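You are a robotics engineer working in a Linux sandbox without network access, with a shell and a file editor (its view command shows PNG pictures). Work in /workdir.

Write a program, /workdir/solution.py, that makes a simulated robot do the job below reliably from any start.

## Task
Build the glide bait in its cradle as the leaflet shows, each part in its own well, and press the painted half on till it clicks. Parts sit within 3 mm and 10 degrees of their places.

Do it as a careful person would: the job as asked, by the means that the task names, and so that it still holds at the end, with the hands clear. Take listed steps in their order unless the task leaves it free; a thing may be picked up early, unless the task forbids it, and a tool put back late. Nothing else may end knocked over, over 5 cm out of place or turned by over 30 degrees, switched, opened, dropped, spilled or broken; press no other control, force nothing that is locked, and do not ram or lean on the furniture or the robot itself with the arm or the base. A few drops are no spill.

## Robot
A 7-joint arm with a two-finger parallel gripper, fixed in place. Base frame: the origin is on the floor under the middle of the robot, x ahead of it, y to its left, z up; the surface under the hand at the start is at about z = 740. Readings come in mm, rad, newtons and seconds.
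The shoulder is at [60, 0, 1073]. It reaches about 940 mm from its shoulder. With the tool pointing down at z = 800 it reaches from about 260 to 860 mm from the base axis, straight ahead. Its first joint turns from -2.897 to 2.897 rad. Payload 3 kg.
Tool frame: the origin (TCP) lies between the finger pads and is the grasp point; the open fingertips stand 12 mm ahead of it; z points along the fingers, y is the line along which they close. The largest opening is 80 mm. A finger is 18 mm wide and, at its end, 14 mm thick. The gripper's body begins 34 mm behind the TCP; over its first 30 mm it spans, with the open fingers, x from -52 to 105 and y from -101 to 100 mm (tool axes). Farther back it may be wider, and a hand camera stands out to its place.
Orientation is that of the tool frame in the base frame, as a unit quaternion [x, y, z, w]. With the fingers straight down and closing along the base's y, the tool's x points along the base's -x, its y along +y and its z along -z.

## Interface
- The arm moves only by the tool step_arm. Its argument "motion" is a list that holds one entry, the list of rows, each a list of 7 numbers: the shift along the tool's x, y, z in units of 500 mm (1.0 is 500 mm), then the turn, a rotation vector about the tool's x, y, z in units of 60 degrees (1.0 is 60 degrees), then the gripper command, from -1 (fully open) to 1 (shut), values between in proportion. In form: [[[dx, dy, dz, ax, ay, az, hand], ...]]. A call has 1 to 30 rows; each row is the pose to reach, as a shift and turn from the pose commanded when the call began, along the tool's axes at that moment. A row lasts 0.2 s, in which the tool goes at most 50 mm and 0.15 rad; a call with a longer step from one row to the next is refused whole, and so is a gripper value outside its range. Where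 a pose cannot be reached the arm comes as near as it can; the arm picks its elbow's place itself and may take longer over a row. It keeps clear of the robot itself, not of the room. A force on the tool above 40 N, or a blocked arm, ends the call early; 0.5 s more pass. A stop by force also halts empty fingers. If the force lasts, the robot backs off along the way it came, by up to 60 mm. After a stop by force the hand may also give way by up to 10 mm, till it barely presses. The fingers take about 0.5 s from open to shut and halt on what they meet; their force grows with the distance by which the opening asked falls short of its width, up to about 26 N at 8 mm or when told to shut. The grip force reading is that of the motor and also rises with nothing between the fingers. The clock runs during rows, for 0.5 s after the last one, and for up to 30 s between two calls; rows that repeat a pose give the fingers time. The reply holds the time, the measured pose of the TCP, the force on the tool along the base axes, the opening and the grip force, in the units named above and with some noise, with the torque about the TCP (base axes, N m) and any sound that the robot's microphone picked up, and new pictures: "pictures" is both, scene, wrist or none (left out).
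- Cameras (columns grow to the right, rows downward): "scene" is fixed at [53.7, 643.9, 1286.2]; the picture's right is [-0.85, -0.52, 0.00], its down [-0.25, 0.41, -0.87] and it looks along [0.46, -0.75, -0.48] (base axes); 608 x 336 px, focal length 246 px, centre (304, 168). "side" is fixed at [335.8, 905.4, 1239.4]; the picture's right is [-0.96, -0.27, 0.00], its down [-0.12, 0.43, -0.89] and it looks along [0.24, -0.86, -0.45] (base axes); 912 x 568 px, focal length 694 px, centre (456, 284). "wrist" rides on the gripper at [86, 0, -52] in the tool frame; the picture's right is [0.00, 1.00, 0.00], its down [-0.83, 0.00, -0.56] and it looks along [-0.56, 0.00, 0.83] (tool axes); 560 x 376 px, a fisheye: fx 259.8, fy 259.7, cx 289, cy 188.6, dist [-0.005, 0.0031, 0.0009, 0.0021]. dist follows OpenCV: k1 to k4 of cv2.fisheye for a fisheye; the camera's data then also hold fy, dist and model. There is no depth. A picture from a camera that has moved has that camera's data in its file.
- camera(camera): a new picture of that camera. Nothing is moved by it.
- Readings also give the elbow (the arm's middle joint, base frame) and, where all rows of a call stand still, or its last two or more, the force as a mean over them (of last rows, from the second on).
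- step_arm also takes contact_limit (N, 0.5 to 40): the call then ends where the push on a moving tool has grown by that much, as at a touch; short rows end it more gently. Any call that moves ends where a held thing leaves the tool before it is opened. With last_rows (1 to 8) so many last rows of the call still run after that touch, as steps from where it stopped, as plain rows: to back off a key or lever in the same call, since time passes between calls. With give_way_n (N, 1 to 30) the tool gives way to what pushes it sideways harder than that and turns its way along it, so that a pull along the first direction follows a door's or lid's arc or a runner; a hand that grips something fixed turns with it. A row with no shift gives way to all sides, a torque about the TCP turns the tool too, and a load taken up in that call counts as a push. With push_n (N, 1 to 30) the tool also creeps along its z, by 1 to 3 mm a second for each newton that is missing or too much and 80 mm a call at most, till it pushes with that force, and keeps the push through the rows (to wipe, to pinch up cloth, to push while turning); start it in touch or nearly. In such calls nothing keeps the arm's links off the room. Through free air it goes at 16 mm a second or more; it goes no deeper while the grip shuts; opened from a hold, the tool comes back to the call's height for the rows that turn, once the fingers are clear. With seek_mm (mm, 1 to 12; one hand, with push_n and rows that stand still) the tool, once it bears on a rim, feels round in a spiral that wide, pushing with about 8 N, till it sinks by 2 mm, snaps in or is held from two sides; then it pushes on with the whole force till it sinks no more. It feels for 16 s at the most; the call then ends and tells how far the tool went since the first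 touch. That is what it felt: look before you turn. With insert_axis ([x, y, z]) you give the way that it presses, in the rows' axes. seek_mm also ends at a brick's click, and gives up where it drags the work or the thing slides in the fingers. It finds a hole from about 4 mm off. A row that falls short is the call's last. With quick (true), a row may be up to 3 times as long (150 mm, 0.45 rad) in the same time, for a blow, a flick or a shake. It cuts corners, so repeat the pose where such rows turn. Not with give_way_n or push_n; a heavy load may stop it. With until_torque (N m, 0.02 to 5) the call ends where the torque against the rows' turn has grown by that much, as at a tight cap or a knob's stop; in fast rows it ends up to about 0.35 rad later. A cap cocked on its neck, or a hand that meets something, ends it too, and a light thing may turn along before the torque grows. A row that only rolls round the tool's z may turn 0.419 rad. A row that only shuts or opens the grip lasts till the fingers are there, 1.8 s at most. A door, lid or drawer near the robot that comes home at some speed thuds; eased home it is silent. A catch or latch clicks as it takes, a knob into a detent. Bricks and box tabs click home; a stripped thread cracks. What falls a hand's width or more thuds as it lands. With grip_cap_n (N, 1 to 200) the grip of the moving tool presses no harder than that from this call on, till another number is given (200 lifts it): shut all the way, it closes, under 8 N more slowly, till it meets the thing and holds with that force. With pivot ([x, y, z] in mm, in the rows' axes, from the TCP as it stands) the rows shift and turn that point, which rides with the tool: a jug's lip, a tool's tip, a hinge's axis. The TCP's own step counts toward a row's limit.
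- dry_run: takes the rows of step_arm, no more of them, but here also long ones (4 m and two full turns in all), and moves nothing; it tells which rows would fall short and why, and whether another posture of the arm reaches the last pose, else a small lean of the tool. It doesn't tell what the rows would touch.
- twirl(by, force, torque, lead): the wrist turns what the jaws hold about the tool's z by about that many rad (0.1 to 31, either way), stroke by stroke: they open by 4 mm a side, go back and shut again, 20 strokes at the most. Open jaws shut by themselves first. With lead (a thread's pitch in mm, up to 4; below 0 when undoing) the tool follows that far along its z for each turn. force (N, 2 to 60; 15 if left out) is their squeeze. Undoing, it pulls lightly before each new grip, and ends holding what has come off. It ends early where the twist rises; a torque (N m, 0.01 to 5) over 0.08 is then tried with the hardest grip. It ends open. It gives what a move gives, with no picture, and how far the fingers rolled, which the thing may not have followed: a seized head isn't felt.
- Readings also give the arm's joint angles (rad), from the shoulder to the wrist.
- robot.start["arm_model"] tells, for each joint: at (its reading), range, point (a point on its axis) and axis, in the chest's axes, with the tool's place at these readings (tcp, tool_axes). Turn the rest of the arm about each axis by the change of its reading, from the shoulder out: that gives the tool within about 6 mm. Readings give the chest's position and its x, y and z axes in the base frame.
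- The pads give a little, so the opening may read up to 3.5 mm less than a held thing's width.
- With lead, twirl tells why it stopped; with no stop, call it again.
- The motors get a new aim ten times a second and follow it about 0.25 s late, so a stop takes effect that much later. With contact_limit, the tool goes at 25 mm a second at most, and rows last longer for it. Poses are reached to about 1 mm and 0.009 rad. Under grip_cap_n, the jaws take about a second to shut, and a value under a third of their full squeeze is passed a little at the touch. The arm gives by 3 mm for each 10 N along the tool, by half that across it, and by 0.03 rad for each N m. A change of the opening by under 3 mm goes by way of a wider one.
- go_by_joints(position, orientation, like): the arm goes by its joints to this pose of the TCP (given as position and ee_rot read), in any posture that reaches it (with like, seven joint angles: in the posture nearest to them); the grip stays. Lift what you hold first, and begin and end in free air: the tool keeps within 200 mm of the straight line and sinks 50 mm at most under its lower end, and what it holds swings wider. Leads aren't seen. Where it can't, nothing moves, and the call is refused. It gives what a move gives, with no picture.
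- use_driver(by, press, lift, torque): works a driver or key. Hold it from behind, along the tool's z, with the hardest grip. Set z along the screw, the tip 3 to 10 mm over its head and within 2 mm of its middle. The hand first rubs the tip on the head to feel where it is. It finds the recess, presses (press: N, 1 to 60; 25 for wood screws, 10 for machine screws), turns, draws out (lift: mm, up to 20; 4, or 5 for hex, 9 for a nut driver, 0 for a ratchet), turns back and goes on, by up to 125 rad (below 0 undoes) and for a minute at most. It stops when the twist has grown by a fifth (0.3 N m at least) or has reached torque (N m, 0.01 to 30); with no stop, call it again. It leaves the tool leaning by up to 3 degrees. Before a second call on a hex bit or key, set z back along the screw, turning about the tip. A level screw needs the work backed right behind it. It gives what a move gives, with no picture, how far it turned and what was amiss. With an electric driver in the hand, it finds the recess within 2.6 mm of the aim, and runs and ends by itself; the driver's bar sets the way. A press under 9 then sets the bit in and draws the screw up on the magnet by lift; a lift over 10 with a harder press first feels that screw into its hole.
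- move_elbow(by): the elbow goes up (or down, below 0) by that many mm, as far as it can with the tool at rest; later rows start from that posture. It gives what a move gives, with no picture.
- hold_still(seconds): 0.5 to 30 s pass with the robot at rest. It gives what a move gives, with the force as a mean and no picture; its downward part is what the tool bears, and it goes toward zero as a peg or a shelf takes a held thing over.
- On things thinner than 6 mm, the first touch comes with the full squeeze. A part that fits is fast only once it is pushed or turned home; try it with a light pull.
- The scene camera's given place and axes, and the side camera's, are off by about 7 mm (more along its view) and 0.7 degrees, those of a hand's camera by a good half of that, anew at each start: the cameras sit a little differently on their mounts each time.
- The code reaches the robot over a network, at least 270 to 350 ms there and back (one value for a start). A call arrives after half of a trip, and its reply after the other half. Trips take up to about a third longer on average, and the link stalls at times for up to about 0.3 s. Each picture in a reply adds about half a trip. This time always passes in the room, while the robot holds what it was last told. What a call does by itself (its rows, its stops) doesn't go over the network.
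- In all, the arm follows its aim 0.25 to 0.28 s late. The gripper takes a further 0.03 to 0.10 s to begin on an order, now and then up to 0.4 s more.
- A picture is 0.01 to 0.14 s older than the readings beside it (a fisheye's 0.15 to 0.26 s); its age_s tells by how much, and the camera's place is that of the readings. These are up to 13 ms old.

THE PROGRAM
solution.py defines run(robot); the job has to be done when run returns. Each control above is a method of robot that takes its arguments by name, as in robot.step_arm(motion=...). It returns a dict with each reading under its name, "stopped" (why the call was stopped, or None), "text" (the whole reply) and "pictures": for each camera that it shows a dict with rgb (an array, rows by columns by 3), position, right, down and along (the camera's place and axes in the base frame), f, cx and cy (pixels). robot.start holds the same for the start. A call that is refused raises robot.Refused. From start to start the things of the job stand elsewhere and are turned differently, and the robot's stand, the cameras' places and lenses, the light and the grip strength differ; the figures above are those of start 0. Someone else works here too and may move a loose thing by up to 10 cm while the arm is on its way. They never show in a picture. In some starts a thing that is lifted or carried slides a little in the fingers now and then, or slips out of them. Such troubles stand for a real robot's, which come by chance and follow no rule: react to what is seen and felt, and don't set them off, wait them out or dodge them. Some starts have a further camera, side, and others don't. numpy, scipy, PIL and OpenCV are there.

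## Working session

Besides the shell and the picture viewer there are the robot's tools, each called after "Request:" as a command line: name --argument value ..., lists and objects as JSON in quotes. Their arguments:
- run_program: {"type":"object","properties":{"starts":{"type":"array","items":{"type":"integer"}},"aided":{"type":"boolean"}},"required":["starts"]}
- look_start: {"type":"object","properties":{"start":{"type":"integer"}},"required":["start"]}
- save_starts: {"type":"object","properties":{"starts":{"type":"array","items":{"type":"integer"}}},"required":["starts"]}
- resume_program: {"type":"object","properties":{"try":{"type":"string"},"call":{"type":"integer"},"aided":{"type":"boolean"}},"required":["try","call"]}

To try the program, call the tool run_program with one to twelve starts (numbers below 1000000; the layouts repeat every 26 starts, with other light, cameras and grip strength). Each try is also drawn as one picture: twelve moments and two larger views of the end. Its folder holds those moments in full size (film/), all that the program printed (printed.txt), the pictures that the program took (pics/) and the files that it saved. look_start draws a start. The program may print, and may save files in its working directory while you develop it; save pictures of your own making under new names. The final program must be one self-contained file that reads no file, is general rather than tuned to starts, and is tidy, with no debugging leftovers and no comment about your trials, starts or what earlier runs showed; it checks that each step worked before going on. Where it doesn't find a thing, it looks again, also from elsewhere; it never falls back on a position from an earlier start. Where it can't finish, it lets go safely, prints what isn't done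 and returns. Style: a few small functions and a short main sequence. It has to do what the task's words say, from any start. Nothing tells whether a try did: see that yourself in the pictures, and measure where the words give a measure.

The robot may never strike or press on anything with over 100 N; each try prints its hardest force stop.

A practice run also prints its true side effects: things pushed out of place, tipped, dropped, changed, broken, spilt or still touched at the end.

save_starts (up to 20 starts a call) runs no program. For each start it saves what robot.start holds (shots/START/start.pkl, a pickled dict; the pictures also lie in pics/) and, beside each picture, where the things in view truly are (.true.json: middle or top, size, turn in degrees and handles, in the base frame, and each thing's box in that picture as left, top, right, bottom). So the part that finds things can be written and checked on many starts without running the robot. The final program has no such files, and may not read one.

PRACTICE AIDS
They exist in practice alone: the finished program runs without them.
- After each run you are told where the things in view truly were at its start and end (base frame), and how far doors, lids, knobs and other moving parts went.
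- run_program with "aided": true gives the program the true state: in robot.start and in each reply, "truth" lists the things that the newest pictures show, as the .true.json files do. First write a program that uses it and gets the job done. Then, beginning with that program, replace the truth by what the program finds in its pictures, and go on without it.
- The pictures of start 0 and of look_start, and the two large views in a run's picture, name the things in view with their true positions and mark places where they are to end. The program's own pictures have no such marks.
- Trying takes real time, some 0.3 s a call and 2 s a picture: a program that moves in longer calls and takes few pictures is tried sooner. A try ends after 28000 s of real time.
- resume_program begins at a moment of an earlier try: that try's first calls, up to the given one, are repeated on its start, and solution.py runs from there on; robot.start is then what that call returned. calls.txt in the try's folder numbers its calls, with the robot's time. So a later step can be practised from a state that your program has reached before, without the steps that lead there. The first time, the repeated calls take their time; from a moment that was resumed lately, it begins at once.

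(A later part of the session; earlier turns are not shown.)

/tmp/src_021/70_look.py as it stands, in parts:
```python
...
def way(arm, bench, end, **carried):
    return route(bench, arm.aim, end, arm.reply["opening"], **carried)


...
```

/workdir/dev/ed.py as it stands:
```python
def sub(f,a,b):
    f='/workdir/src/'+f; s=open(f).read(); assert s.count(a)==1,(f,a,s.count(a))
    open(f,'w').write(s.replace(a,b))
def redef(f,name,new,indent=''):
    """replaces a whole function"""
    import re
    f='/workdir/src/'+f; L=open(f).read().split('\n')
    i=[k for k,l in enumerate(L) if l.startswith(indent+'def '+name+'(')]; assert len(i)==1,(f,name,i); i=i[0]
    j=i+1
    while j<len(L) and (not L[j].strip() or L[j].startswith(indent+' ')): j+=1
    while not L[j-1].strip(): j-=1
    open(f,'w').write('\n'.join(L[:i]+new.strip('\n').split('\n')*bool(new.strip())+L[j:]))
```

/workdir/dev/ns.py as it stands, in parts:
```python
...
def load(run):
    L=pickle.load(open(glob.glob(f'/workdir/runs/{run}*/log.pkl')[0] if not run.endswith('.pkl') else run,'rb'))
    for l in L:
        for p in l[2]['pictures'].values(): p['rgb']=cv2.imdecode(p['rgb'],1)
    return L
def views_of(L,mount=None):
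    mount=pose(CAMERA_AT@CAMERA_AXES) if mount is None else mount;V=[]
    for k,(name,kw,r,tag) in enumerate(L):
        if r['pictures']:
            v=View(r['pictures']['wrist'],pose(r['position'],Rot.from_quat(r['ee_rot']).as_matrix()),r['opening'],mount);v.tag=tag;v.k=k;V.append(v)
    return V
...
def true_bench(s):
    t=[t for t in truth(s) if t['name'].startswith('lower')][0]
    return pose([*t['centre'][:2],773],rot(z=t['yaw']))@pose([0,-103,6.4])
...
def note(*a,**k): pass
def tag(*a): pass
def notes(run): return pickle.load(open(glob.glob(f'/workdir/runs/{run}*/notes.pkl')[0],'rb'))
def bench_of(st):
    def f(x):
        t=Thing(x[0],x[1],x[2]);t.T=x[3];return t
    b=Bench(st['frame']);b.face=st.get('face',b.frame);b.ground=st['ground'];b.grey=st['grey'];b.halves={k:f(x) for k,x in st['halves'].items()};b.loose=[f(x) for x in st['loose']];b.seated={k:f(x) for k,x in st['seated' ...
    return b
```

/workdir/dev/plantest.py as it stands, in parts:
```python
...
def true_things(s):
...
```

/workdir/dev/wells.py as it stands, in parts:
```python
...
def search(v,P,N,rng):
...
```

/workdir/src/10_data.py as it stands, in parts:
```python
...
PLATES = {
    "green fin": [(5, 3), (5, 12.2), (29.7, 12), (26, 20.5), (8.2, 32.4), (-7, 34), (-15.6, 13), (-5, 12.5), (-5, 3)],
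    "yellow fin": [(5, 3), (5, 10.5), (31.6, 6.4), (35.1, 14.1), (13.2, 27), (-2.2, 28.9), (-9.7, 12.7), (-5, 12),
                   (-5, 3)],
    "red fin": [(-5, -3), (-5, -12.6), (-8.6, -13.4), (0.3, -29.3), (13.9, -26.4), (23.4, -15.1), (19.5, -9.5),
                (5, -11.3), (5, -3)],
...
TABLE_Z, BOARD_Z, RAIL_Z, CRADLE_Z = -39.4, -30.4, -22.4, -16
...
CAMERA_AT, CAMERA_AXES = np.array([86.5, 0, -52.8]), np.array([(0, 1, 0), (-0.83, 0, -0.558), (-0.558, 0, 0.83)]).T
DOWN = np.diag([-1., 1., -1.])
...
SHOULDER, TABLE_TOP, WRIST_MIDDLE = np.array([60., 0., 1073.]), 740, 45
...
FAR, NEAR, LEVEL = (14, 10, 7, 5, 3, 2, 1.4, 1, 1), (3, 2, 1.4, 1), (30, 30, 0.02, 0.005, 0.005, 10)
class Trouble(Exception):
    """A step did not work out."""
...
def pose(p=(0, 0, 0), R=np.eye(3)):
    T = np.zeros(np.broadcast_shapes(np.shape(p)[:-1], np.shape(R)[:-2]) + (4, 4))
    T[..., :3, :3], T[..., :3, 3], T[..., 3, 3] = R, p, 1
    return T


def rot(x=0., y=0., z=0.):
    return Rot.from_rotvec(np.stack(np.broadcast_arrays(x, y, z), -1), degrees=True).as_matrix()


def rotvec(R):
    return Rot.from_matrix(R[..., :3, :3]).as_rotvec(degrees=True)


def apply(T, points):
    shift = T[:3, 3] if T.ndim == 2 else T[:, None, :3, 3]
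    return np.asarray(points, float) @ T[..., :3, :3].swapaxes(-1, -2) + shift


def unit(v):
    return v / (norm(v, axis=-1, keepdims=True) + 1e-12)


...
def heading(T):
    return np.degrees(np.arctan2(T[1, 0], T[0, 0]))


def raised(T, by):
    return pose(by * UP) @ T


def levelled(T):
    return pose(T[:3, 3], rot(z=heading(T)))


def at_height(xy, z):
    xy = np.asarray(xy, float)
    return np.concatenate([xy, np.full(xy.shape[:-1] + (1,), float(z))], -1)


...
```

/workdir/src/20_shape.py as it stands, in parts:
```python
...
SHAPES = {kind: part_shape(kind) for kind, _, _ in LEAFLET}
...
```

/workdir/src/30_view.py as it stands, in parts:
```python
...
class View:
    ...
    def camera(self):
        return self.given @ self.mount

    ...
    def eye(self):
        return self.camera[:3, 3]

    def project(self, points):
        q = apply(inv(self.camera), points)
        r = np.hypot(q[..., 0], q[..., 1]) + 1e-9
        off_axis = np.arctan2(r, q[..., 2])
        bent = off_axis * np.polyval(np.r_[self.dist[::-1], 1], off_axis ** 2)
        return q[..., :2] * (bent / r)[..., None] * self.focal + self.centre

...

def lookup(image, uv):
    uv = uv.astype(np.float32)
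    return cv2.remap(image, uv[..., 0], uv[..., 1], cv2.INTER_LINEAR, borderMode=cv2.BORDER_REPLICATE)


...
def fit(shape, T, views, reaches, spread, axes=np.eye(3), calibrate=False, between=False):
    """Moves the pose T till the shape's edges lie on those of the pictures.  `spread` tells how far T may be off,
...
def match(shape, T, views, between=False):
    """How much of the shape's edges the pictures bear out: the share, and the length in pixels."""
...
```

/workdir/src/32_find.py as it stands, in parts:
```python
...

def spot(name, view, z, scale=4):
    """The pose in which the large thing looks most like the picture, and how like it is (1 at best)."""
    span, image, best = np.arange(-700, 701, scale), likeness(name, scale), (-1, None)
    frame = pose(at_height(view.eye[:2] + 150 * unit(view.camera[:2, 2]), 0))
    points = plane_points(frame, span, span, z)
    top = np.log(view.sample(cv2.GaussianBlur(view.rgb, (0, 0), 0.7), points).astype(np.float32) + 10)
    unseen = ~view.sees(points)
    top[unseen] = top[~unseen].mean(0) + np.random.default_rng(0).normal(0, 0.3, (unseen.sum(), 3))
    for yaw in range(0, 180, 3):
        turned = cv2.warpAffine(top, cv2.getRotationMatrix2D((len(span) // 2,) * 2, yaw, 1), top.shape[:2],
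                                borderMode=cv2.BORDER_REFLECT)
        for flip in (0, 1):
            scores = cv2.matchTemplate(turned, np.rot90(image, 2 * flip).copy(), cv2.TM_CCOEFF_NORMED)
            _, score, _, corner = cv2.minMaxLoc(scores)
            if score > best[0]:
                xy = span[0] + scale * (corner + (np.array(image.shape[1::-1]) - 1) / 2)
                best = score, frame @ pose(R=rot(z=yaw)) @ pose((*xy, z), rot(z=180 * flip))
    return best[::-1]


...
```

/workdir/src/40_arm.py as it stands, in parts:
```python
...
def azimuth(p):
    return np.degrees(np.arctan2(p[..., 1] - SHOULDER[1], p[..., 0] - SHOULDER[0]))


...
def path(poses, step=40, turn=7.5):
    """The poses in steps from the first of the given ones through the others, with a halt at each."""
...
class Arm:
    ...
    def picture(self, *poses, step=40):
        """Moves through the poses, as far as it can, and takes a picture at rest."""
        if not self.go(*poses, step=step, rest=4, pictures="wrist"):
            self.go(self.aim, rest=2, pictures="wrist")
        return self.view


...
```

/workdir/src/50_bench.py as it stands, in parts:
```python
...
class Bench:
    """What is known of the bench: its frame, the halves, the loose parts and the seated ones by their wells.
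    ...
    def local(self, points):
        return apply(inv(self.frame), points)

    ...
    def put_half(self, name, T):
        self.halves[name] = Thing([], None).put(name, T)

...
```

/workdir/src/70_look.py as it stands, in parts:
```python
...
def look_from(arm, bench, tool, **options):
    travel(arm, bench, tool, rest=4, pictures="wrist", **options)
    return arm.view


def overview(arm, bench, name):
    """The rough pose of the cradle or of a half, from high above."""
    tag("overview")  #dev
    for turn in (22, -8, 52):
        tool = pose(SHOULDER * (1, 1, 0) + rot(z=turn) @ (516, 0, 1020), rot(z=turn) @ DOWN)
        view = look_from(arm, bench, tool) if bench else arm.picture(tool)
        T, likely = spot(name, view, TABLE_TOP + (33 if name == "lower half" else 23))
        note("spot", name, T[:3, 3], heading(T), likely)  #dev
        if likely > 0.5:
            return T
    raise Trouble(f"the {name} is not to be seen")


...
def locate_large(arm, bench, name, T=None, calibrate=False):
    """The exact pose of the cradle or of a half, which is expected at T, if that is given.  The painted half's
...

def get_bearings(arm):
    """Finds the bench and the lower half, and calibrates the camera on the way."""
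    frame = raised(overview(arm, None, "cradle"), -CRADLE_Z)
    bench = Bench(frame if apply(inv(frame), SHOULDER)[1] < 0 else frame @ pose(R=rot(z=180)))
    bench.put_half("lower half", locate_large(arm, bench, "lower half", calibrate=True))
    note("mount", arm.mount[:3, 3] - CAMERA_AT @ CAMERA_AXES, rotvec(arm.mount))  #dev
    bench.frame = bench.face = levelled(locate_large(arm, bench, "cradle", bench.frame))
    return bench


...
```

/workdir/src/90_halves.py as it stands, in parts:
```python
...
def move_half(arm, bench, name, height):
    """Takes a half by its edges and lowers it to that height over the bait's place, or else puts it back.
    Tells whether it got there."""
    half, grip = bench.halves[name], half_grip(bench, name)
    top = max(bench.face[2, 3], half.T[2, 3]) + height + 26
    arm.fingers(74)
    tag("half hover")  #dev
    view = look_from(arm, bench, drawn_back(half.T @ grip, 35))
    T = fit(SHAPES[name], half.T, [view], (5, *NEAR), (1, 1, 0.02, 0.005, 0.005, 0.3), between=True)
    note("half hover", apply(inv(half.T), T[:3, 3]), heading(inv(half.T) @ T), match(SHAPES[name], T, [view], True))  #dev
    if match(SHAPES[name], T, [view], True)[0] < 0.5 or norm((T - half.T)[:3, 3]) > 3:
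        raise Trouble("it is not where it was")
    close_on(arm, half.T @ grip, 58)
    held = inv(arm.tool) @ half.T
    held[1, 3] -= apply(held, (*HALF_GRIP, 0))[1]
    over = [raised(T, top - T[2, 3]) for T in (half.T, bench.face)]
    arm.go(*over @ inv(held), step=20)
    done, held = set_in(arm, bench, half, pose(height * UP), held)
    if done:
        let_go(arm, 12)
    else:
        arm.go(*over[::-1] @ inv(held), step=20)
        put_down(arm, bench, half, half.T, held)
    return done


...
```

```bash
cd /workdir; python3 dev/brief.py 023_start31 023_start42 023_start34 | cut -c1-260
```

```text
== /workdir/runs/023_start31/notes.txt

10 t40 located lower half [1.6 110.1 -6.] [-0.01 -0.03 -0.02] (0.98 0.22)
14 t58 located cradle [2.2 7.6 -0.9] [-1.4 0.2 -0.1] (0.96 0.55)
16 t63 half hover [-0.38 0.01 0.] -0.04 (0.97 1678.63) w56.40
19 t71 TROUBLE lower half r 10: the held thing left the tool
25 t93 located lower half [-1.4 81.5 -5.1] [-0.05 0.19 0.84] (0.98 0.27)
27 t98 half hover [-0.24 0.1 -0.01] -0.08 (0.97 1716.46) w56.80 ih(-0.03 .82>.97) L0.8
38 t127 located lower half [-0.12 -0.12 0.67] [0.21 0.02 -0.07] (0.99 0.29)
44 t153 located painted half [-4.4 195.2 -22.4] [-0. -0. -0.17] (0.77 0.36 0.87 0.53 0.54 0.52 0.65 0.51 0.79 0.55 0.42 0.40)
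65 stock
67 0.63 weight [296.9 -20.6 -20.6] u[0. 0.01 1.] 0.79 |insert 0.42 12 20 lean 0 0 hov0.88 w10.30 L0.5 S0.8/.69
80 0.53 weight [376.9 -12.1 -30.] u[0.01 0.01 1.] 0.76 |insert 0.57 12 20 lean 0 0 hov0.73 w10.50 L0.3 S0.4/.69
93 0.47 weight [354.1 -57.4 -29.4] u[0.01 -0.01 1.] 0.79 |insert 0.49 12 20 lean 0 0 hov0.83 w10.60 L0.8 S0.1/.65
106 0.45 tie [326.8 -9.6 -20.9] u[0.02 -0.01 1.] 0.76
108 0.43 weight [408.1 163.8 -30.] u[0. 0. 1.] 0.61 |insert 0.43 12 20 lean 0 0 hov0.82 w10.80 L1.5 S1.1/.71
122 0.69 rattle [380.4 200.8 -29.1] u[-0.01 0.01 1.] 0.89 |insert 1.56 12 20 lean 10 10 hov0.81 w10.20 ih(1.06 .53>.79) L0.6 S1.1/.57
136 0.66 rattle [266.9 12.4 -20.6] u[-0. 0. 1.] 0.87 |insert 0.41 12 20 lean 0 0 hov0.92 w10.80 L0.5 S1.2/.77
149 0.65 rattle [330.6 210.3 -20.9] u[-0. 0.01 1.] 0.86 |insert 0.73 12 20 lean 0 0 hov0.89 w11.00 L0.6 S0.9/.79
163 0.57 dowel [287.8 -68.2 -29.4] u[-0. -0. 1.] 0.79 |insert 0.41 8 16 lean 0 0 hov0.77 w6.80 L0.7 S0.7/.72
176 0.50 dowel [231.9 -35.8 -20.7] u[0.01 0. 1.] 0.79 |insert 0.40 8 16 lean 0 0 hov0.84 w6.60 L0.8 S1.7/.69
188 0.29 hanger [455.4 212.3 -29.8] u[-0.01 -0. 1.] 0.77 |park 3.22 None 18 lean 23.20 23.20 hov0.71 w5.30 L4.5
201 2 hanger [188.1 -156.4 -29.7] u[0.01 0.39 0.92] 0.81 |park 0.66 12 20 lean 10.97 12 hov0.78 w11.30 L4.5
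212 2 hanger [90.2 -164.9 -29.5] u[-0.02 0.38 0.92] 0.73 |insert 3.56 6 24 lean 0 0 hov0.76 w5.20 L0.5 S0.6/.72
224 0.28 hanger [416.8 77. -29.9] u[-0. 0. 1.] 0.69 |insert 3.56 6 14 lean 0 0 hov0.83 w4.80 L0.2 S0.1/.65
237 0.45 tie [327. -9.1 -20.6] u[0. -0.01 1.] 0.72 |insert 0.41 6 14 lean 0 0 hov0.69 w5.20 L0.5 S0.4/.68
250 1.00 green fin [-196.5 161.9 -20.8] u[-0.03 -0.26 0.97] 0.85 |insert 2.12 6 14 lean 16.35 0 hov0.73 w5.10 L-0.2 S1.4/.74
264 1.00 yellow fin [-216.5 -28.5 -20.4] u[-0.04 -0.39 0.92] 0.88 |insert 3.46 6 14 lean 23.03 0 hov0.84 w5.00 ih(2.98 .49>.84) L7.0 L7.6 L7.7 L6.8 L-0.6 S0.6/.80
288 1.00 red fin [-368.1 168.9 -19.7] u[-0.44 0.5 0.75] 0.86 |park 5.09 12 32 lean 6.13 36 hov0.86 w11.70 L3.5
300 2 red fin [-87.8 -163.9 -29.9] u[0. 0.31 0.95] 0.89 |insert 2.17 6 20 lean 5.39 0 hov0.88 w5.30 L1.4 S0.2/.83
312 1.00 tail fin [-337.4 22. -20.] u[-0.12 0.02 0.99] 0.89 |insert 1.97 12 20 lean 7.48 0 hov0.89 w10.80 ih(-0.25 .55>.86) L1.1 S1.6/.81 S3.1/.79 S3.1/.79 S0.8/.68 S0.3/.72 S0.4/.70 S0.6/.68 S1.0/.76 S0.7/.75 S0.7/.72 S0.7/.85 S1.1/.71 S1.4/.56 S0.5/.58 S1.8/
342 t1013 located painted half [-0.6 195. -22.4] [-0. -0. 0.2] (0.78 0.49 0.92 0.59 0.54 0.50 0.63 0.51 0.81 0.52 0.50 0.42) L1.9
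353 t1049 located painted half [-1. 181.2 -22.4] [-0. 0. 0.37] (0.78 0.49 0.85 0.55 0.45 0.51 0.56 0.43 0.72 0.48 0.43 0.43)
355 t1058 half hover [-0.35 -0.46 -0.] -0.21 (0.81 681.41) w56.60 ih(-0.11 .56>.84) L0.4
366 t1085 HEARD snap
367 t1087 pressed (-15 -1 16.60) -0.54 (-7.40 -1.60 24.00) None
373 t1105 located painted half [-0.45 -0.01 0.6] [0. -0. -0.34] (0.84 0.49 0.58 0.52 0.98 0.60 0.48 0.43 0.49 0.42 0.57 0.52)
== /workdir/runs/023_start42/notes.txt

10 t41 located lower half [-13.6 101.7 -5.8] [-0.08 0.07 -0.] (0.98 0.23)
14 t59 located cradle [-13. -0.9 -0.4] [-1.2 0.1 0.1] (0.97 0.51)
16 t64 half hover [0.13 -0.05 -0.] -0.00 (0.96 1720.71) w56.70 L0.4
27 t92 located lower half [-0.49 -0.48 0.67] [0.19 0.15 -0.09] (0.99 0.28)
34 t119 located painted half [-0.3 195.4 -22.4] [-0. -0. 0.05] (0.82 0.36 0.93 0.49 0.49 0.52 0.66 0.57 0.76 0.55 0.43 0.38)
55 stock
57 0.62 weight [361.3 212.3 -20.8] u[0.01 0.02 1.] 0.82 |insert 1.17 12 20 lean 10 10 hov0.79 w10.70 L0.0 S0.4/.61
71 0.47 weight [301. -65.6 -29.8] u[-0. 0. 1.] 0.83 |insert 0.48 12 20 lean 0 0 hov0.80 w10.70 L0.7 S0.5/.65
84 0.42 weight [393.3 43.2 -29.9] u[0. -0.01 1.] 0.66 |insert 0.42 12 20 lean 0 0 hov0.76 w10.60 L0.3 S0.3/.66
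97 0.41 weight [259.4 -60.9 -29.7] u[-0. 0. 1.] 0.75 |insert 0.55 12 20 lean 0 0 hov0.69 w10.80 L0.5 S0.3/.70
109 0.69 rattle [208.3 -56.8 -30.] u[-0.01 -0.01 1.] 0.85 |insert 0.59 12 20 lean 0 0 hov0.90 w10.50 L0.2 S0.4/.83
122 0.66 rattle [347.3 44.2 -21.] u[-0. 0. 1.] 0.82 |insert 0.41 12 20 lean 0 0 hov0.93 w10.40 L0.2 S0.9/.81
135 0.62 rattle [241.5 21.9 -20.9] u[0. -0.01 1.] 0.85 |insert 0.41 12 20 lean 0 0 hov0.91 w10.60
141 t434 TROUBLE rattle r 17: the held thing left the tool [40.5 4. 31.2]
145 3 weight [39.3 -3.1 -7.2] u[-0.14 0.1 0.99] 0.55
146 3 weight [1.6 5.9 -7.2] u[0.14 0.03 0.99] 0.57
147 3 weight [40.4 -2.5 -7.2] u[-0.02 0.06 1.] 0.56
167 stock
169 0.68 rattle [61.3 71.7 -21.] u[-0.01 -0.01 1.] 0.84 |insert 0.48 12 20 lean 0 0 hov0.85 w10.60 L-0.5 S0.7/.75
181 0.53 dowel [426.2 -51.2 -29.6] u[0. 0.01 1.] 0.84 |insert 0.41 8 16 lean 0 0 hov0.85 w6.60 L0.6 S0.9/.65
194 0.52 dowel [423.1 121.7 -29.6] u[0. 0. 1.] 0.85 |insert 0.41 8 16 lean 0 0 hov0.87 w6.50
201 t641 TROUBLE dowel r 20: the held thing left the tool [85. 73.7 33.3]
223 stock
225 0.46 dowel [151.2 75.1 -20.7] u[0. -0.01 1.] 0.87 |insert 0.40 8 16 lean 0 0 hov0.84 w6.80 L0.5 S0.7/.67
238 0.36 hanger [176.2 200.7 -20.8] u[0. 0.4 0.92] 0.77 |park 1.55 12 20 lean 1.03 24 hov0.80 w11.20 ih(2.51 .35>.86) L4.6
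251 2 hanger [85.9 -162.9 -30.3] u[-0. 0.4 0.92] 0.72 |insert 2.80 6 18 lean 14.93 0 hov0.70 w4.90 L0.2 S0.7/.69
263 0.29 hanger [406.6 207.5 -30.] u[0.02 -0. 1.] 0.73 |park 2.73 None 22 lean 20 20 hov0.68 w12.00 L4.5
276 2 hanger [90. -159.7 -30.1] u[-0. 0. 1.] 0.72 |insert 2 6 14 lean 0 0 hov0.66 w4.90
282 t884 TROUBLE hanger r 15: the held thing left the tool [63.7 -72.9 33.2]
304 stock
306 0.39 hanger [85.2 -86.7 -29.9] u[0. 0.4 0.92] 0.77 |insert 2.71 6 14 lean 22.97 0 hov0.73 w5.30 L0.3 S0.4/.75
318 0.28 tie [426.5 65.6 -29.9] u[0.02 0. 1.] 0.69 |park 0.53 12 20 lean 0 0 hov0.79 w10.90 L4.4
329 2 tie [179.8 -160.8 -29.8] u[-0.01 0. 1.] 0.74 |insert 0.45 6 14 lean 0 0 hov0.81 w4.90 L0.5 S1.3/.64
342 1.00 green fin [-180.3 228.6 -20.8] u[0.01 -0.26 0.97] 0.86 |park 2.50 12 20 lean 28.31 12 hov0.83 w11.50 L4.3
355 2 green fin [-90.6 -158.7 -29.8] u[-0.01 -0.26 0.97] 0.89 |insert 1.86 6 16 lean 10.71 0 hov0.81 w5.10 L0.4 S1.1/.63
367 1.00 yellow fin [-230.2 3.5 -20.5] u[-0.04 -0.32 0.95] 0.87 |insert 3.30 6 14 lean 18.80 0 hov0.85 w5.00 L0.4 S2.0/.73
380 1.00 red fin [-331.4 -1.3 -20.1] u[-0.02 0.32 0.95] 0.85 |insert 1.66 6 14 lean 18.51 0 hov0.82 w4.70 L0.6 S0.9/.81
394 1.00 tail fin [-356.3 122.7 -20.6] u[-0.14 0.38 0.91] 0.92 |park 5.03 6 24 lean 31.94 24 hov0.89 w5.40 L4.8
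407 2 tail fin [-89.7 -159.5 -29.5] u[-0.12 -0.01 0.99] 0.88 |insert 2.39 12 20 lean 9.58 6 hov0.87 w11.10 ih(-0.44 .51>.89) L0.4 S2.3/.76 S2.8/.83 S3.0/.82 S0.7/.77 S0.4/.74 S0.3/.71 S0.4/.73 S1.0/.77 S0.9/.76 S0.5/.69 S5.0/.91 S5.3/.92 S0.7/.77 S0.8/.68 S1.8
438 t1340 located painted half [0.1 195.2 -22.4] [-0. -0. 0.1] (0.78 0.48 0.90 0.60 0.54 0.49 0.61 0.45 0.77 0.52 0.47 0.43) L-1.6
449 t1375 located painted half [-1.5 186.1 -22.4] [-0. -0. 0.08] (0.77 0.49 0.88 0.58 0.48 0.52 0.59 0.42 0.75 0.51 0.46 0.42)
451 t1384 half hover [0.58 -0.15 -0.] -0.05 (0.78 706.81) w56.40 ih(-0.64 .53>.78) L0.1
462 t1412 HEARD snap
463 t1413 pressed (-15 -1 16.60) -0.93 (-2.80 -6.20 18.00) None
469 t1432 located painted half [-0.01 -0.17 0.6] [-0. -0. 0.23] (0.83 0.53 0.64 0.53 0.98 0.64 0.46 0.39 0.44 0.38 0.58 0.52)
== /workdir/runs/023_start34/notes.txt

10 t43 located lower half [0.9 112.7 -6.] [0.04 -0.1 -0.04] (0.98 0.19)
14 t60 located cradle [1.3 10.1 -0.8] [-1.6 -0.2 0.1] (0.97 0.55)
16 t66 half hover [-0.16 0.08 -0.01] -0.01 (0.95 1659.56) w56.90 L1.2
27 t96 located lower half [-3.7 -0.5 2.] [0.09 0.82 0.75] (0.98 0.28)
29 t102 half hover [0.2 -0.22 -0.] -0.04 (0.98 1666.81) w57.00 ih(-0.02 .64>.96) L0.7
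40 t130 located lower half [0.21 -0.51 0.68] [0.16 0.05 -0.55] (0.99 0.25)
46 t158 located painted half [-5.8 195.7 -22.4] [-0. -0. 0.1] (0.73 0.38 0.85 0.52 0.52 0.53 0.65 0.55 0.79 0.54 0.42 0.48)
67 stock
69 0.67 weight [307. 90.7 -20.7] u[0. 0. 1.] 0.83 |insert 0.41 12 20 lean 0 0 hov0.87 w10.10 L0.5 S0.9/.74
82 0.62 weight [233.6 19.9 -21.] u[0.01 -0. 1.] 0.82 |insert 0.40 12 20 lean 0 0 hov0.86 w10.80 ih(1.02 .42>.75) L0.3 S0.7/.65
95 0.62 weight [474.4 6.4 -29.9] u[0. -0. 1.] 0.68 |insert 0.41 12 20 lean 0 0 hov0.85 w10.60 L0.8 S0.9/.77
108 0.59 weight [245.2 -38.1 -20.9] u[-0. -0.01 1.] 0.83 |insert 0.40 12 20 lean 0 0 hov0.89 w10.50 L1.2 S1.0/.80
120 0.71 rattle [279.2 -65.8 -33.2] u[1. -0.09 -0.01] 0.88 |park 11.51 12 20 lean 25.52 53 hov0.68 w10.50 ih(-1.14 .60>.90) L5.3
132 2 rattle [87. -160.8 -30.1] u[-0.01 -0. 1.] 0.90 |insert 0.41 12 20 lean 0 0 hov0.92 w10.40
138 t442 TROUBLE rattle r 17: the held thing left the tool [-62.6 -2.4 36.1]
142 3 weight [-41.1 -12.7 -4.7] u[0.04 -0.02 1.] 0.61
143 3 weight [-61.1 4.1 -7.4] u[-0.02 -0.05 1.] 0.55
144 3 weight [-62.3 4.3 -7.] u[-0.03 0.17 0.98] 0.56
164 stock
167 0.70 rattle [477.3 100.5 -30.1] u[0. 0. 1.] 0.89 |insert 0.44 12 20 lean 0 0 hov0.90 w10.40 L0.2 S0.8/.80
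180 0.69 rattle [0.3 -67.5 -33.1] u[1. 0. -0.] 0.89 |park 0.50 18 26 lean 0 0 hov0.84 w17.10 L4.7
192 2 rattle [-3.3 -158.3 -33.1] u[0.99 -0.12 -0.01] 0.86 |park 8.62 12 20 lean 50.32 34 hov0.86 w10.40 L5.0
203 2 rattle [0.9 -160.4 -29.8] u[0. -0. 1.] 0.88 |insert 0.41 12 20 lean 0 0 hov0.87 w10.50 L0.2 S0.4/.86
215 0.67 rattle [197. 102.4 -21.2] u[-0.01 -0.01 1.] 0.86 |insert 0.41 12 20 lean 0 0 hov0.91 w10.70 L0.0 S0.4/.82
227 0.53 dowel [398.8 191.6 -29.6] u[0. -0. 1.] 0.86 |insert 0.60 8 16 lean 5 5 hov0.85 w6.30 L8.1 L0.9 S0.0/.74
244 0.53 dowel [314. 220.5 -20.3] u[0. -0. 1.] 0.92 |insert 1.36 8 16 lean 10 10 hov0.73 w6.80 L7.1 L0.2 S0.7/.58
261 0.48 hanger [178.5 178.3 -20.8] u[-0.01 0.38 0.93] 0.76 |insert 3.09 6 18 lean 14.93 0 hov0.71 w5.10 L0.4 S0.2/.65
275 0.44 tie [257.9 107.2 -21.] u[-0. 0.01 1.] 0.65
277 0.40 hanger [299.4 138. -20.9] u[-0. 0.39 0.92] 0.79 |insert 2.83 6 18 lean 14.93 0 hov0.72 w4.70 ih(-0.99 .46>.80) L0.6 S1.5/.70
290 0.44 tie [257.9 107.3 -21.1] u[-0.01 0. 1.] 0.66 |insert 0.41 6 14 lean 0 0 hov0.68 w5.10 L7.4 L0.2 S0.2/.75
306 1.00 green fin [-223.8 134.4 -20.5] u[0.02 -0.03 1.] 0.81 |insert 1.22 6 14 lean 0 0 hov0.84 w4.70 L0.7 S1.2/.64
318 1.00 yellow fin [-255.1 59.1 -20.7] u[-0.04 -0.31 0.95] 0.88 |insert 1.72 6 14 lean 18.17 0 hov0.80 w4.80 L-0.3 S0.6/.84
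331 1.00 red fin [-385.5 150.5 -30.2] u[-0. -0.02 1.] 0.92 |park 5.98 None 26 lean 33.95 33.95 hov0.86 w5.00 L4.8
343 2 red fin [-84.8 -156.5 -29.6] u[0. 0.32 0.95] 0.89 |insert 3 12 20 lean 12.89 6 hov0.90 w10.80 L0.9 S0.8/.89
356 1.00 tail fin [-368.1 55.2 -20.6] u[-0.13 -0.09 0.99] 0.84 |insert 1.82 12 20 lean 9.20 0 hov0.84 w10.70 ih(0.25 .65>.93) L7.8 ih(-0.15 .61>.92) L0.4 S1.8/.81 S0.7/.73 S0.3/.70 S0.2/.70 S0.3/.72 S0.8/.73 S0.7/.75 S0.5/.72 S1.5/.77 S1.2/.68 S0.2/.56 S0.2/.5
387 t1193 located painted half [-4.3 195.9 -22.4] [-0. -0. 0.23] (0.78 0.45 0.91 0.59 0.52 0.50 0.65 0.51 0.82 0.51 0.46 0.44)
389 t1202 half hover [2.7 -1.1 -0.] 0.11 (0.80 669.96) w56.30 ih(-0.33 .45>.80) L-0.2
400 t1230 HEARD snap
401 t1232 pressed (-15 -1 16.60) -0.78 (-6.70 -1.30 18.80) None
407 t1252 located painted half [-0.41 0.61 0.6] [-0. -0. 0.54] (0.84 0.50 0.62 0.52 0.98 0.63 0.46 0.39 0.50 0.35 0.54 0.48)
```

View /workdir/runs/023_start33/film.png

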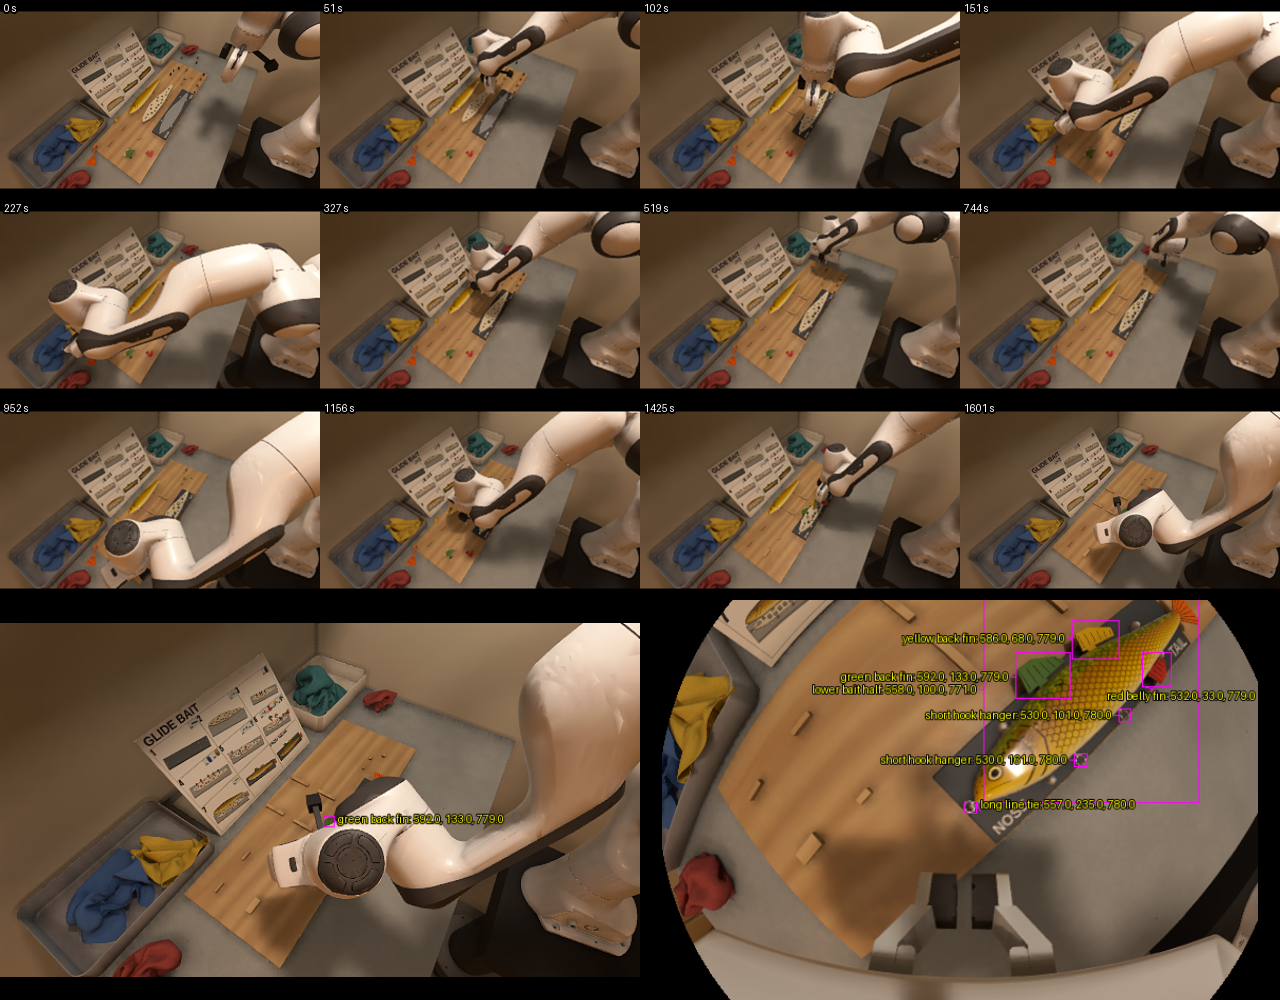

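```bash
cd /workdir; python3 - <<'E'
exec(open('/workdir/dev/ed.py').read())
sub('30_view.py','''def lookup(image, uv):''','''class SceneView(View):
    """A picture of the fixed camera.  A plain lens is taken as a fisheye that bends like the tangent."""

    def __init__(self, picture):
        lens = {"fy": picture["f"], "dist": (1 / 3, 2 / 15, 17 / 315, 62 / 2835)}
        super().__init__({**lens, **picture}, pose(picture["position"]), 0, pose())

    def sees(self, points, between=False):
        return (abs(self.project(points) - self.centre) < self.centre).all(-1)


def lookup(image, uv):''')
sub('32_find.py','''def spot(name, view, z, scale=4):''','''def spot(name, view, scale=4):''')
sub('32_find.py','''    frame = pose(at_height(view.eye[:2] + 150 * unit(view.camera[:2, 2]), 0))
''','''    z, ray = TABLE_TOP + (33 if name == "lower half" else 23), view.camera[:3, 2]
    frame = pose(at_height(view.eye[:2] + 0.8 * ray[:2] * (z - view.eye[2]) / ray[2], 0))
''')
redef('70_look.py','overview','''
def first_sight(arm):
    """The cradle's rough pose, from the fixed camera or else from the hand, which turns on the spot for it."""
    here = arm.aim[:3, 3]
    for turn in (None, 0, -80, 80):
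        if turn is None:
            view = SceneView(arm.robot.start["pictures"]["scene"])
        else:
            view = arm.picture(pose(here, rot(z=azimuth(here) + turn) @ DOWN))
        T, likely = spot("cradle", view)
        note("spot", "first", T[:3, 3], heading(T), likely)  #dev
        if likely > 0.55:
            return T if apply(inv(T), SHOULDER)[1] < 0 else T @ pose(R=rot(z=180))
    raise Trouble("the cradle is not to be seen")


def overview(arm, bench, name):
    """The rough pose of the cradle or of a half, from high above."""
    found = []
    tag("overview")  #dev
    for xy in ((0, -20), (-170, -110), (170, -110)):
        found.append(spot(name, look_from(arm, bench, bench.frame @ pose((*xy, 240), rot(z=90) @ DOWN))))
        note("spot", name, found[-1][0][:3, 3], heading(found[-1][0]), found[-1][1])  #dev
        if found[-1][1] > 0.55:
            break
    T, likely = max(found, key=lambda item: item[1])
    if likely < 0.45:
        raise Trouble(f"the {name} is not to be seen")
    return T
''')
redef('70_look.py','get_bearings','''
def get_bearings(arm):
    """Finds the bench and the lower half, and calibrates the camera on the way."""
    bench = Bench(raised(first_sight(arm), -CRADLE_Z))
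    bench.put_half("lower half", locate_large(arm, bench, "lower half", calibrate=True))
    note("mount", arm.mount[:3, 3] - CAMERA_AT @ CAMERA_AXES, rotvec(arm.mount))  #dev
    bench.frame = bench.face = levelled(locate_large(arm, bench, "cradle"))
    return bench
''')
sub('90_halves.py','norm((T - half.T)[:3, 3]) > 3:','norm((T - half.T)[:3, 3]) > 5:')
E
cat > /tmp/f6.py <<'E'
exec(open('/workdir/dev/ns.py').read())
o=''
for s in range(26):
    st=pickle.load(open(f'/workdir/shots/{s}/start.pkl','rb'));B=true_bench(s) if s!=1 else true_bench(4)
    T,sc=spot('cradle',SceneView(st['pictures']['scene']));T=T if apply(inv(T), SHOULDER)[1] < 0 else T @ pose(R=rot(z=180))
    o+='%d: %.2f %s %.0f | '%(s,sc,apply(inv(B),T[:3,3])[:2].round(),heading(inv(B)@T))
print(o)
E
python3 /tmp/f6.py &
cat > /tmp/f7.py <<'E'
exec(open('/workdir/dev/ns.py').read())
for run in sys.argv[1:]:
    N,S=notes(run);L=load(run);V=views_of(L,S[0]['mount']);b=bench_of(S[0]);shape=SHAPES['painted half']
    for n in N:
        if n[2]=='located' and 'painted' in n[1]:
            vs=[v for v in V if n[0]-6<v.k<=n[0] and v.tag=='painted half'][-5:]
            import re
            x=list(map(float,re.findall(r'-?\d+\.?\d*',n[1].split('half')[1])))
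            if x[1]<100: continue
            o=''
            for dx in (0,-6,-3,3,6):
                T=b.frame@pose((x[0]+dx,x[1],x[2]),rot(z=x[5]))
                T=fit(shape,T,vs,(5,3,2,1.4,1,1),LEVEL);o+=' | %.1f %.1f %.2f s%.3f'%(*b.local(T[:3,3])[:2],heading(inv(b.frame)@T),match(shape,T,vs)[0])
            print(run,n[0],x[:2],o)
E
python3 /tmp/f7.py 023_start29 023_start31 023_start33 023_start34 023_start42; wait
```

```text
023_start29 33 [-2.3, 194.7]  | -2.4 194.7 -0.25 s0.734 | -2.6 194.8 -0.27 s0.733 | -2.5 194.8 -0.27 s0.734 | -2.1 194.7 -0.22 s0.733 | -2.0 194.7 -0.21 s0.733
023_start29 473 [0.5, 194.7]  | 0.5 194.7 0.45 s0.770 | 0.4 194.7 0.44 s0.771 | 0.5 194.7 0.45 s0.770 | 0.5 194.7 0.45 s0.770 | 0.5 194.7 0.45 s0.770
023_start29 484 [-1.3, 190.5]  | -1.2 190.4 0.58 s0.712 | -1.5 190.5 0.55 s0.700 | -1.3 190.5 0.57 s0.707 | -1.1 190.4 0.59 s0.716 | -1.1 190.4 0.59 s0.716
023_start29 496 [-6.7, 190.8]  | -6.5 190.8 0.19 s0.687 | -7.1 190.9 0.13 s0.678 | -6.9 190.9 0.15 s0.681 | -6.3 190.7 0.22 s0.691 | -6.0 190.7 0.25 s0.693
023_start31 44 [-4.4, 195.2]  | -4.4 195.2 -0.17 s0.715 | -4.5 195.2 -0.17 s0.715 | -4.5 195.2 -0.17 s0.715 | -4.4 195.2 -0.16 s0.716 | -4.3 195.2 -0.15 s0.717
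023_start31 342 [-0.6, 195.0]  | -0.5 194.9 0.22 s0.772 | -0.8 195.0 0.18 s0.770 | -0.5 195.0 0.21 s0.772 | -0.5 194.9 0.22 s0.772 | -0.4 194.9 0.22 s0.772
023_start31 353 [-1.0, 181.2]  | -0.8 181.1 0.38 s0.703 | -1.2 181.2 0.36 s0.701 | -1.0 181.2 0.37 s0.703 | -0.8 181.1 0.39 s0.704 | -0.7 181.1 0.39 s0.704
023_start33 33 [-3.2, 195.3]  | -3.2 195.3 0.24 s0.717 | -3.3 195.3 0.22 s0.716 | -3.3 195.3 0.23 s0.717 | -3.1 195.3 0.25 s0.718 | -3.0 195.3 0.25 s0.719
023_start33 415 [-1.4, 195.1]  | -1.4 195.1 0.34 s0.761 | -1.6 195.1 0.32 s0.758 | -1.5 195.1 0.33 s0.759 | -1.4 195.1 0.34 s0.761 | -1.3 195.1 0.34 s0.761
023_start33 426 [-3.1, 190.2]  | -3.0 190.2 -0.04 s0.734 | -3.2 190.2 -0.06 s0.734 | -3.2 190.2 -0.06 s0.734 | -2.9 190.2 -0.03 s0.733 | -2.9 190.2 -0.02 s0.732
023_start34 46 [-5.8, 195.7]  | -5.8 195.7 0.10 s0.697 | -5.9 195.7 0.09 s0.697 | -5.9 195.7 0.10 s0.697 | -5.8 195.7 0.10 s0.697 | -5.8 195.7 0.10 s0.698
023_start34 387 [-4.3, 195.9]  | -4.3 195.9 0.23 s0.761 | -4.4 195.9 0.22 s0.760 | -4.4 195.9 0.22 s0.760 | -4.3 195.9 0.23 s0.761 | -4.3 195.9 0.23 s0.761
023_start42 34 [-0.3, 195.4]  | -0.3 195.4 0.05 s0.778 | -0.3 195.4 0.05 s0.778 | -0.3 195.4 0.05 s0.778 | -0.3 195.4 0.05 s0.778 | -0.3 195.4 0.05 s0.778
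023_start42 438 [0.1, 195.2]  | 0.1 195.2 0.11 s0.750 | 0.1 195.2 0.10 s0.750 | 0.1 195.2 0.10 s0.750 | 0.1 195.2 0.11 s0.750 | 0.1 195.2 0.11 s0.750
023_start42 449 [-1.5, 186.1]  | -1.5 186.1 0.09 s0.727 | -1.7 186.1 0.07 s0.726 | -1.6 186.1 0.08 s0.726 | -1.4 186.1 0.09 s0.727 | -1.4 186.1 0.09 s0.727
0: 0.65 [-4. 15.] -0 | 1: 0.84 [ 1. 10.] -0 | 2: 0.72 [-3.  9.] -0 | 3: 0.68 [-3. -7.] -0 | 4: 0.68 [-8.  3.] -0 | 5: 0.69 [-11.  -0.] -0 | 6: 0.85 [  6. -15.] -0 | 7: 0.81 [-12.  -2.] -0 | 8: 0.67 [1. 9.] -0 | 9: 0.86 [ 0. -6.] -0 | 10: 0.77 [-7.  7.] -0 | 11: 0.77 [21.  8.] -0 | 12: 0.81 [-6. -7.] -0 | 13: 0.68 [-3. 17.] -0 | 14: 0.75 [29. -7.] -0 | 15: 0.80 [-1. -2.] -0 | 16: 0.82 [ 10. -10.] -0 | 17: 0.65 [12. 14.] -0 | 18: 0.67 [-33. -13.] -3 | 19: 0.75 [12. -6.] -0 | 20: 0.67 [-1.  1.] -0 | 21: 0.85 [-5.  8.] -0 | 22: 0.71 [-0.  7.] 3 | 23: 0.85 [ 1. -6.] -0 | 24: 0.83 [-13.   6.] -0 | 25: 0.70 [4. 7.] -0 | 
```

```bash
cd /workdir; cat > /tmp/f8.py <<'E'
exec(open('/workdir/dev/plantest.py').read().split("if __name__")[0])
import re
real=[];false=[]
for d in sorted(glob.glob('/workdir/runs/02[13]_*')):
    s=int(d.split('start')[1])%26;N,S=notes(os.path.basename(d))
    if not S: continue
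    th=[t for t,_ in true_things(s)];b=bench_of(S[0])
    for n in N:
        if n[2]!='see': continue
        T,kind=n[3]['T'],n[3]['kind'];w=float(re.search(r'\) ([\d.]+) ',n[1]).group(1));sh=float(n[1].split('] ')[-2].split(' ')[0]) if 0 else float(re.findall(r'\] ([\d.]+) \[',n[1])[-1])
        if w>=1 or kind in PLATES: continue
        ok=any(t.kinds[0]==kind and norm(t.T[:3,3]-T[:3,3])<8 for t in th)
        (real if ok else false).append((sh,kind,w,b.local(T[:3,3]).round().tolist(),os.path.basename(d)[4:],n[0],n[1].split('] ')[-1] if 0 else re.findall(r'\[[^\[]*\]$',n[1])[0]))
print('real lowest');[print(r) for r in sorted(real)[:10]]
print('others highest');[print(r) for r in sorted(false)[::-1] if r[0]>0.5]
E
python3 /tmp/f8.py; grep -h stock runs/023*/notes.txt | head -20 | cut -c1-700
```

```text
real lowest
(0.53, 'tie', 0.25, [386.0, -59.0, -30.0], 'start27', 348, '[ 0.  -0.1]')
(0.59, 'hanger', 0.35, [431.0, 114.0, -30.0], 'start27', 333, '[ 0.  -0.1]')
(0.61, 'hanger', 0.35, [431.0, 114.0, -30.0], 'start27', 335, '[ 0.  -0.1]')
(0.61, 'tie', 0.27, [373.0, 216.0, -26.0], 'start29', 263, '[ 0.1 -0.2]')
(0.61, 'weight', 0.43, [408.0, 164.0, -30.0], 'start31', 108, '[ 0.1 -0. ]')
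(0.61, 'weight', 0.5, [172.0, 250.0, -33.0], 'start37', 81, '[ 0.1 -0.1]')
(0.64, 'hanger', 0.37, [185.0, 46.0, -21.0], 'start32', 185, '[ 0.2 -0.2]')
(0.64, 'tie', 0.25, [385.0, -59.0, -30.0], 'start27', 349, '[ 0.2 -0.2]')
(0.65, 'tie', 0.44, [258.0, 107.0, -21.0], 'start34', 275, '[ 0.3 -0.3]')
(0.65, 'weight', 0.35, [234.0, 274.0, -29.0], 'start27', 167, '[0. 0.]')
others highest
(0.89, 'rattle', 0.69, [0.0, -67.0, -33.0], 'start34', 180, '[ 0.3 -1.4]')
(0.87, 'rattle', 0.65, [164.0, 119.0, -21.0], 'start37', 159, '[ 0.3 -1.4]')
(0.87, 'dowel', 0.46, [151.0, 75.0, -21.0], 'start42', 225, '[-0.2  0.5]')
(0.86, 'dowel', 0.51, [207.0, 81.0, -21.0], 'start27', 304, '[-0.3  0.5]')
(0.84, 'weight', 0.64, [-38.0, 73.0, -21.0], 'start29', 105, '[ 0. -0.]')
(0.84, 'rattle', 0.68, [61.0, 72.0, -21.0], 'start42', 169, '[ 0.4 -1.3]')
(0.82, 'weight', 0.66, [136.0, 156.0, -21.0], 'start33', 98, '[0. 0.]')
(0.82, 'weight', 0.64, [336.0, 58.0, -21.0], 'start29', 118, '[ 0.1 -0.1]')
(0.82, 'rattle', 0.61, [290.0, 2.0, -21.0], 'start27', 240, '[ 0.3 -1.3]')
(0.78, 'dowel', 0.56, [439.0, 165.0, -30.0], 'start37', 171, '[-0.3  0.5]')
(0.77, 'hanger', 0.39, [85.0, -87.0, -30.0], 'start42', 306, '[-0.  0.]')
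(0.74, 'weight', 0.67, [356.0, 18.0, -20.0], 'start29', 170, '[ 0. -0.]')
(0.72, 'weight', 0.67, [356.0, 18.0, -21.0], 'start29', 161, '[ 0. -0.]')
(0.71, 'weight', 0.67, [356.0, 18.0, -20.0], 'start29', 168, '[ 0.  -0.1]')
(0.56, 'tie', 0.17, [256.0, 373.0, -20.0], 'start33', 258, '[ 0.  -0.1]')
(0.56, 'hanger', 0.17, [-308.0, 44.0, -21.0], 'start33', 263, '[-0.3 -1. ]')
(0.56, 'hanger', 0.17, [-308.0, 44.0, -21.0], 'start33', 262, '[-0.2 -1.1]')
(0.55, 'tie', 0.17, [262.0, 349.0, -23.0], 'start33', 257, '[ 0.1 -0.2]')
(0.55, 'hanger', 0.17, [-308.0, 44.0, -21.0], 'start33', 261, '[-0.4 -0.9]')
(0.53, 'tie', 0.19, [216.0, 319.0, -31.0], 'start33', 252, '[ 0.  -0.1]')
54 t187 stock ((red -204 1 1.00) (tai -265 -16 1.00) (yel -340 12 1.00) (gre -383 113 1.00) (wei 407 -1 0.56) (wei 181 1 0.49) (wei 338 13 0.35) (wei 464 17 0.42) (rat 362 42 0.67) (wei 289 49 0.67) (wei 252 79 0.66) (rat 292 111 0.66) (wei -435 160 0.26) (wei 197 176 0.65) (wei 375 214 0.27) (dow 217 221 0.47) (rat -34 244 0.61))
103 t401 stock ((red -204 1 1.00) (tai -265 -16 1.00) (yel -340 12 1.00) (gre -383 113 1.00) (wei 407 -1 0.54) (wei 181 1 0.49) (wei 339 12 0.35) (wei 465 16 0.42) (rat 362 42 0.67) (wei 338 59 0.64) (wei -37 74 0.64) (rat 292 111 0.62) (wei -435 162 0.27) (wei 375 215 0.27) (dow 217 221 0.46) (rat -34 244 0.63) (wei -231 345 0.23))
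159 t569 stock ((red -204 1 1.00) (tai -265 -16 1.00) (yel -340 12 1.00) (gre -383 113 1.00) (wei 181 1 0.49) (wei 465 16 0.40) (wei 359 20 0.67) (rat 361 42 0.64) (rat 292 111 0.64) (wei -435 162 0.26) (wei 373 216 0.27) (dow 217 221 0.47) (rat -34 244 0.63) (wei -231 347 0.22))
291 t1029 stock ((red -202 1 1.00) (tai -266 -16 1.00) (yel -338 13 1.00) (gre -383 113 1.00) (wei 338 11 0.39) (wei -436 158 0.27) (wei 380 216 0.24) (wei 253 294 0.39) (wei 245 321 0.20) (wei -229 355 0.19))
400 t1485 stock ((red -15 112 1.00) (tai -265 -17 1.00) (wei -435 159 0.27) (wei -231 346 0.22))
65 t215 stock ((red -375 177 1.00) (tai -314 -10 1.00) (yel -224 -37 1.00) (gre -192 150 1.00) (dow 288 -68 0.57) (wei 357 -57 0.47) (wei -359 -44 0.17) (dow 233 -33 0.50) (wei 299 -19 0.63) (wei 379 -15 0.53) (wei 327 -8 0.45) (rat 268 14 0.66) (wei 419 78 0.28) (wei -435 162 0.25) (wei 408 162 0.43) (rat 380 201 0.69) (rat 331 213 0.65) (wei 464 214 0.29))
54 t186 stock ((red -246 -13 1.00) (tai -391 190 1.00) (yel -196 228 1.00) (gre -295 65 1.00) (wei 364 -44 0.22) (wei 179 -33 0.46) (wei 239 -24 0.44) (wei 348 -21 0.64) (rat 299 -20 0.66) (wei 436 67 0.45) (wei 250 69 0.41) (rat 494 84 0.71) (wei 323 93 0.33) (wei 311 144 0.63) (wei 232 160 0.64) (wei 272 161 0.50) (rat 428 182 0.67) (wei 567 226 0.20) (wei 373 227 0.21) (wei -240 236 0.20) (wei 218 308 0.18) (wei 251 324 0.19))
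83 t279 stock ((red -247 -13 1.00) (tai -391 190 1.00) (yel -196 228 1.00) (gre -295 66 1.00) (wei 362 -40 0.21) (wei 179 -33 0.47) (wei 239 -24 0.43) (wei 348 -21 0.64) (rat 299 -20 0.65) (wei 436 67 0.45) (rat 494 84 0.71) (wei 323 93 0.32) (wei 311 144 0.66) (wei 137 158 0.66) (wei 272 161 0.51) (rat 428 182 0.67) (wei -242 235 0.20) (wei 221 314 0.18))
247 t831 stock ((red -246 -14 1.00) (tai -391 190 1.00) (yel -196 227 1.00) (gre -297 67 1.00) (wei 324 92 0.32) (wei 223 290 0.19) (wei 241 350 0.17))
67 t222 stock ((red -377 161 1.00) (tai -339 28 1.00) (yel -243 52 1.00) (gre -215 154 1.00) (rat 280 -66 0.71) (wei 246 -36 0.59) (wei 473 4 0.62) (wei 235 22 0.62) (wei -600 54 0.21) (wei 309 93 0.67) (rat 479 101 0.70) (rat 198 105 0.67) (wei 260 109 0.43) (wei 301 139 0.38) (wei 181 180 0.42) (dow 399 192 0.54) (wei 316 224 0.53) (wei -221 283 0.24) (wei 249 331 0.20))
164 t542 stock ((red -377 161 1.00) (tai -339 28 1.00) (yel -243 52 1.00) (gre -215 154 1.00) (rat 1 -67 0.69) (wei -600 53 0.17) (rat 479 101 0.70) (rat 198 105 0.67) (wei 260 109 0.44) (wei 300 138 0.40) (wei 181 180 0.48) (dow 399 193 0.53) (wei 316 224 0.53) (wei 213 290 0.17) (wei 251 329 0.22) (wei 251 366 0.22))
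55 t179 stock ((red -325 -11 1.00) (tai -364 88 1.00) (yel -237 -5 1.00) (gre -184 221 1.00) (wei 303 -67 0.47) (wei 264 -61 0.41) (wei 238 -57 0.25) (rat 209 -56 0.69) (dow 427 -51 0.54) (rat 243 24 0.62) (wei 393 41 0.42) (rat 349 45 0.66) (wei -600 48 0.18) (wei 426 65 0.27) (dow 424 122 0.52) (wei 180 205 0.34) (wei 406 205 0.28) (wei 362 214 0.62) (wei -233 264 0.19) (wei 217 279 0.22) (wei 255 311 0.22) (wei 224 321 0.24))
167 t542 stock ((red -325 -11 1.00) (tai -364 88 1.00) (yel -238 -5 1.00) (gre -184 221 1.00) (dow 427 -51 0.53) (wei -600 48 0.20) (wei 427 65 0.27) (rat 61 74 0.68) (dow 424 122 0.52) (wei 406 204 0.28) (wei 180 205 0.36) (wei -233 264 0.20) (wei 218 281 0.23) (wei 255 308 0.23) (wei 221 313 0.23))
223 t697 stock ((red -325 -11 1.00) (tai -364 88 1.00) (yel -237 -5 1.00) (gre -184 221 1.00) (wei -600 48 0.20) (wei 426 65 0.26) (wei 152 76 0.46) (wei 180 204 0.36) (wei 405 204 0.29) (wei -232 267 0.19) (wei 219 281 0.22) (wei 253 310 0.24) (wei 223 320 0.24))
304 t940 stock ((red -325 -11 1.00) (tai -364 88 1.00) (yel -237 -5 1.00) (gre -184 221 1.00) (wei 87 -87 0.39) (wei 363 -42 0.17) (wei -600 47 0.18) (wei 427 65 0.28) (wei -233 263 0.19) (wei 219 282 0.23) (wei 253 309 0.24) (wei 223 320 0.26))
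```

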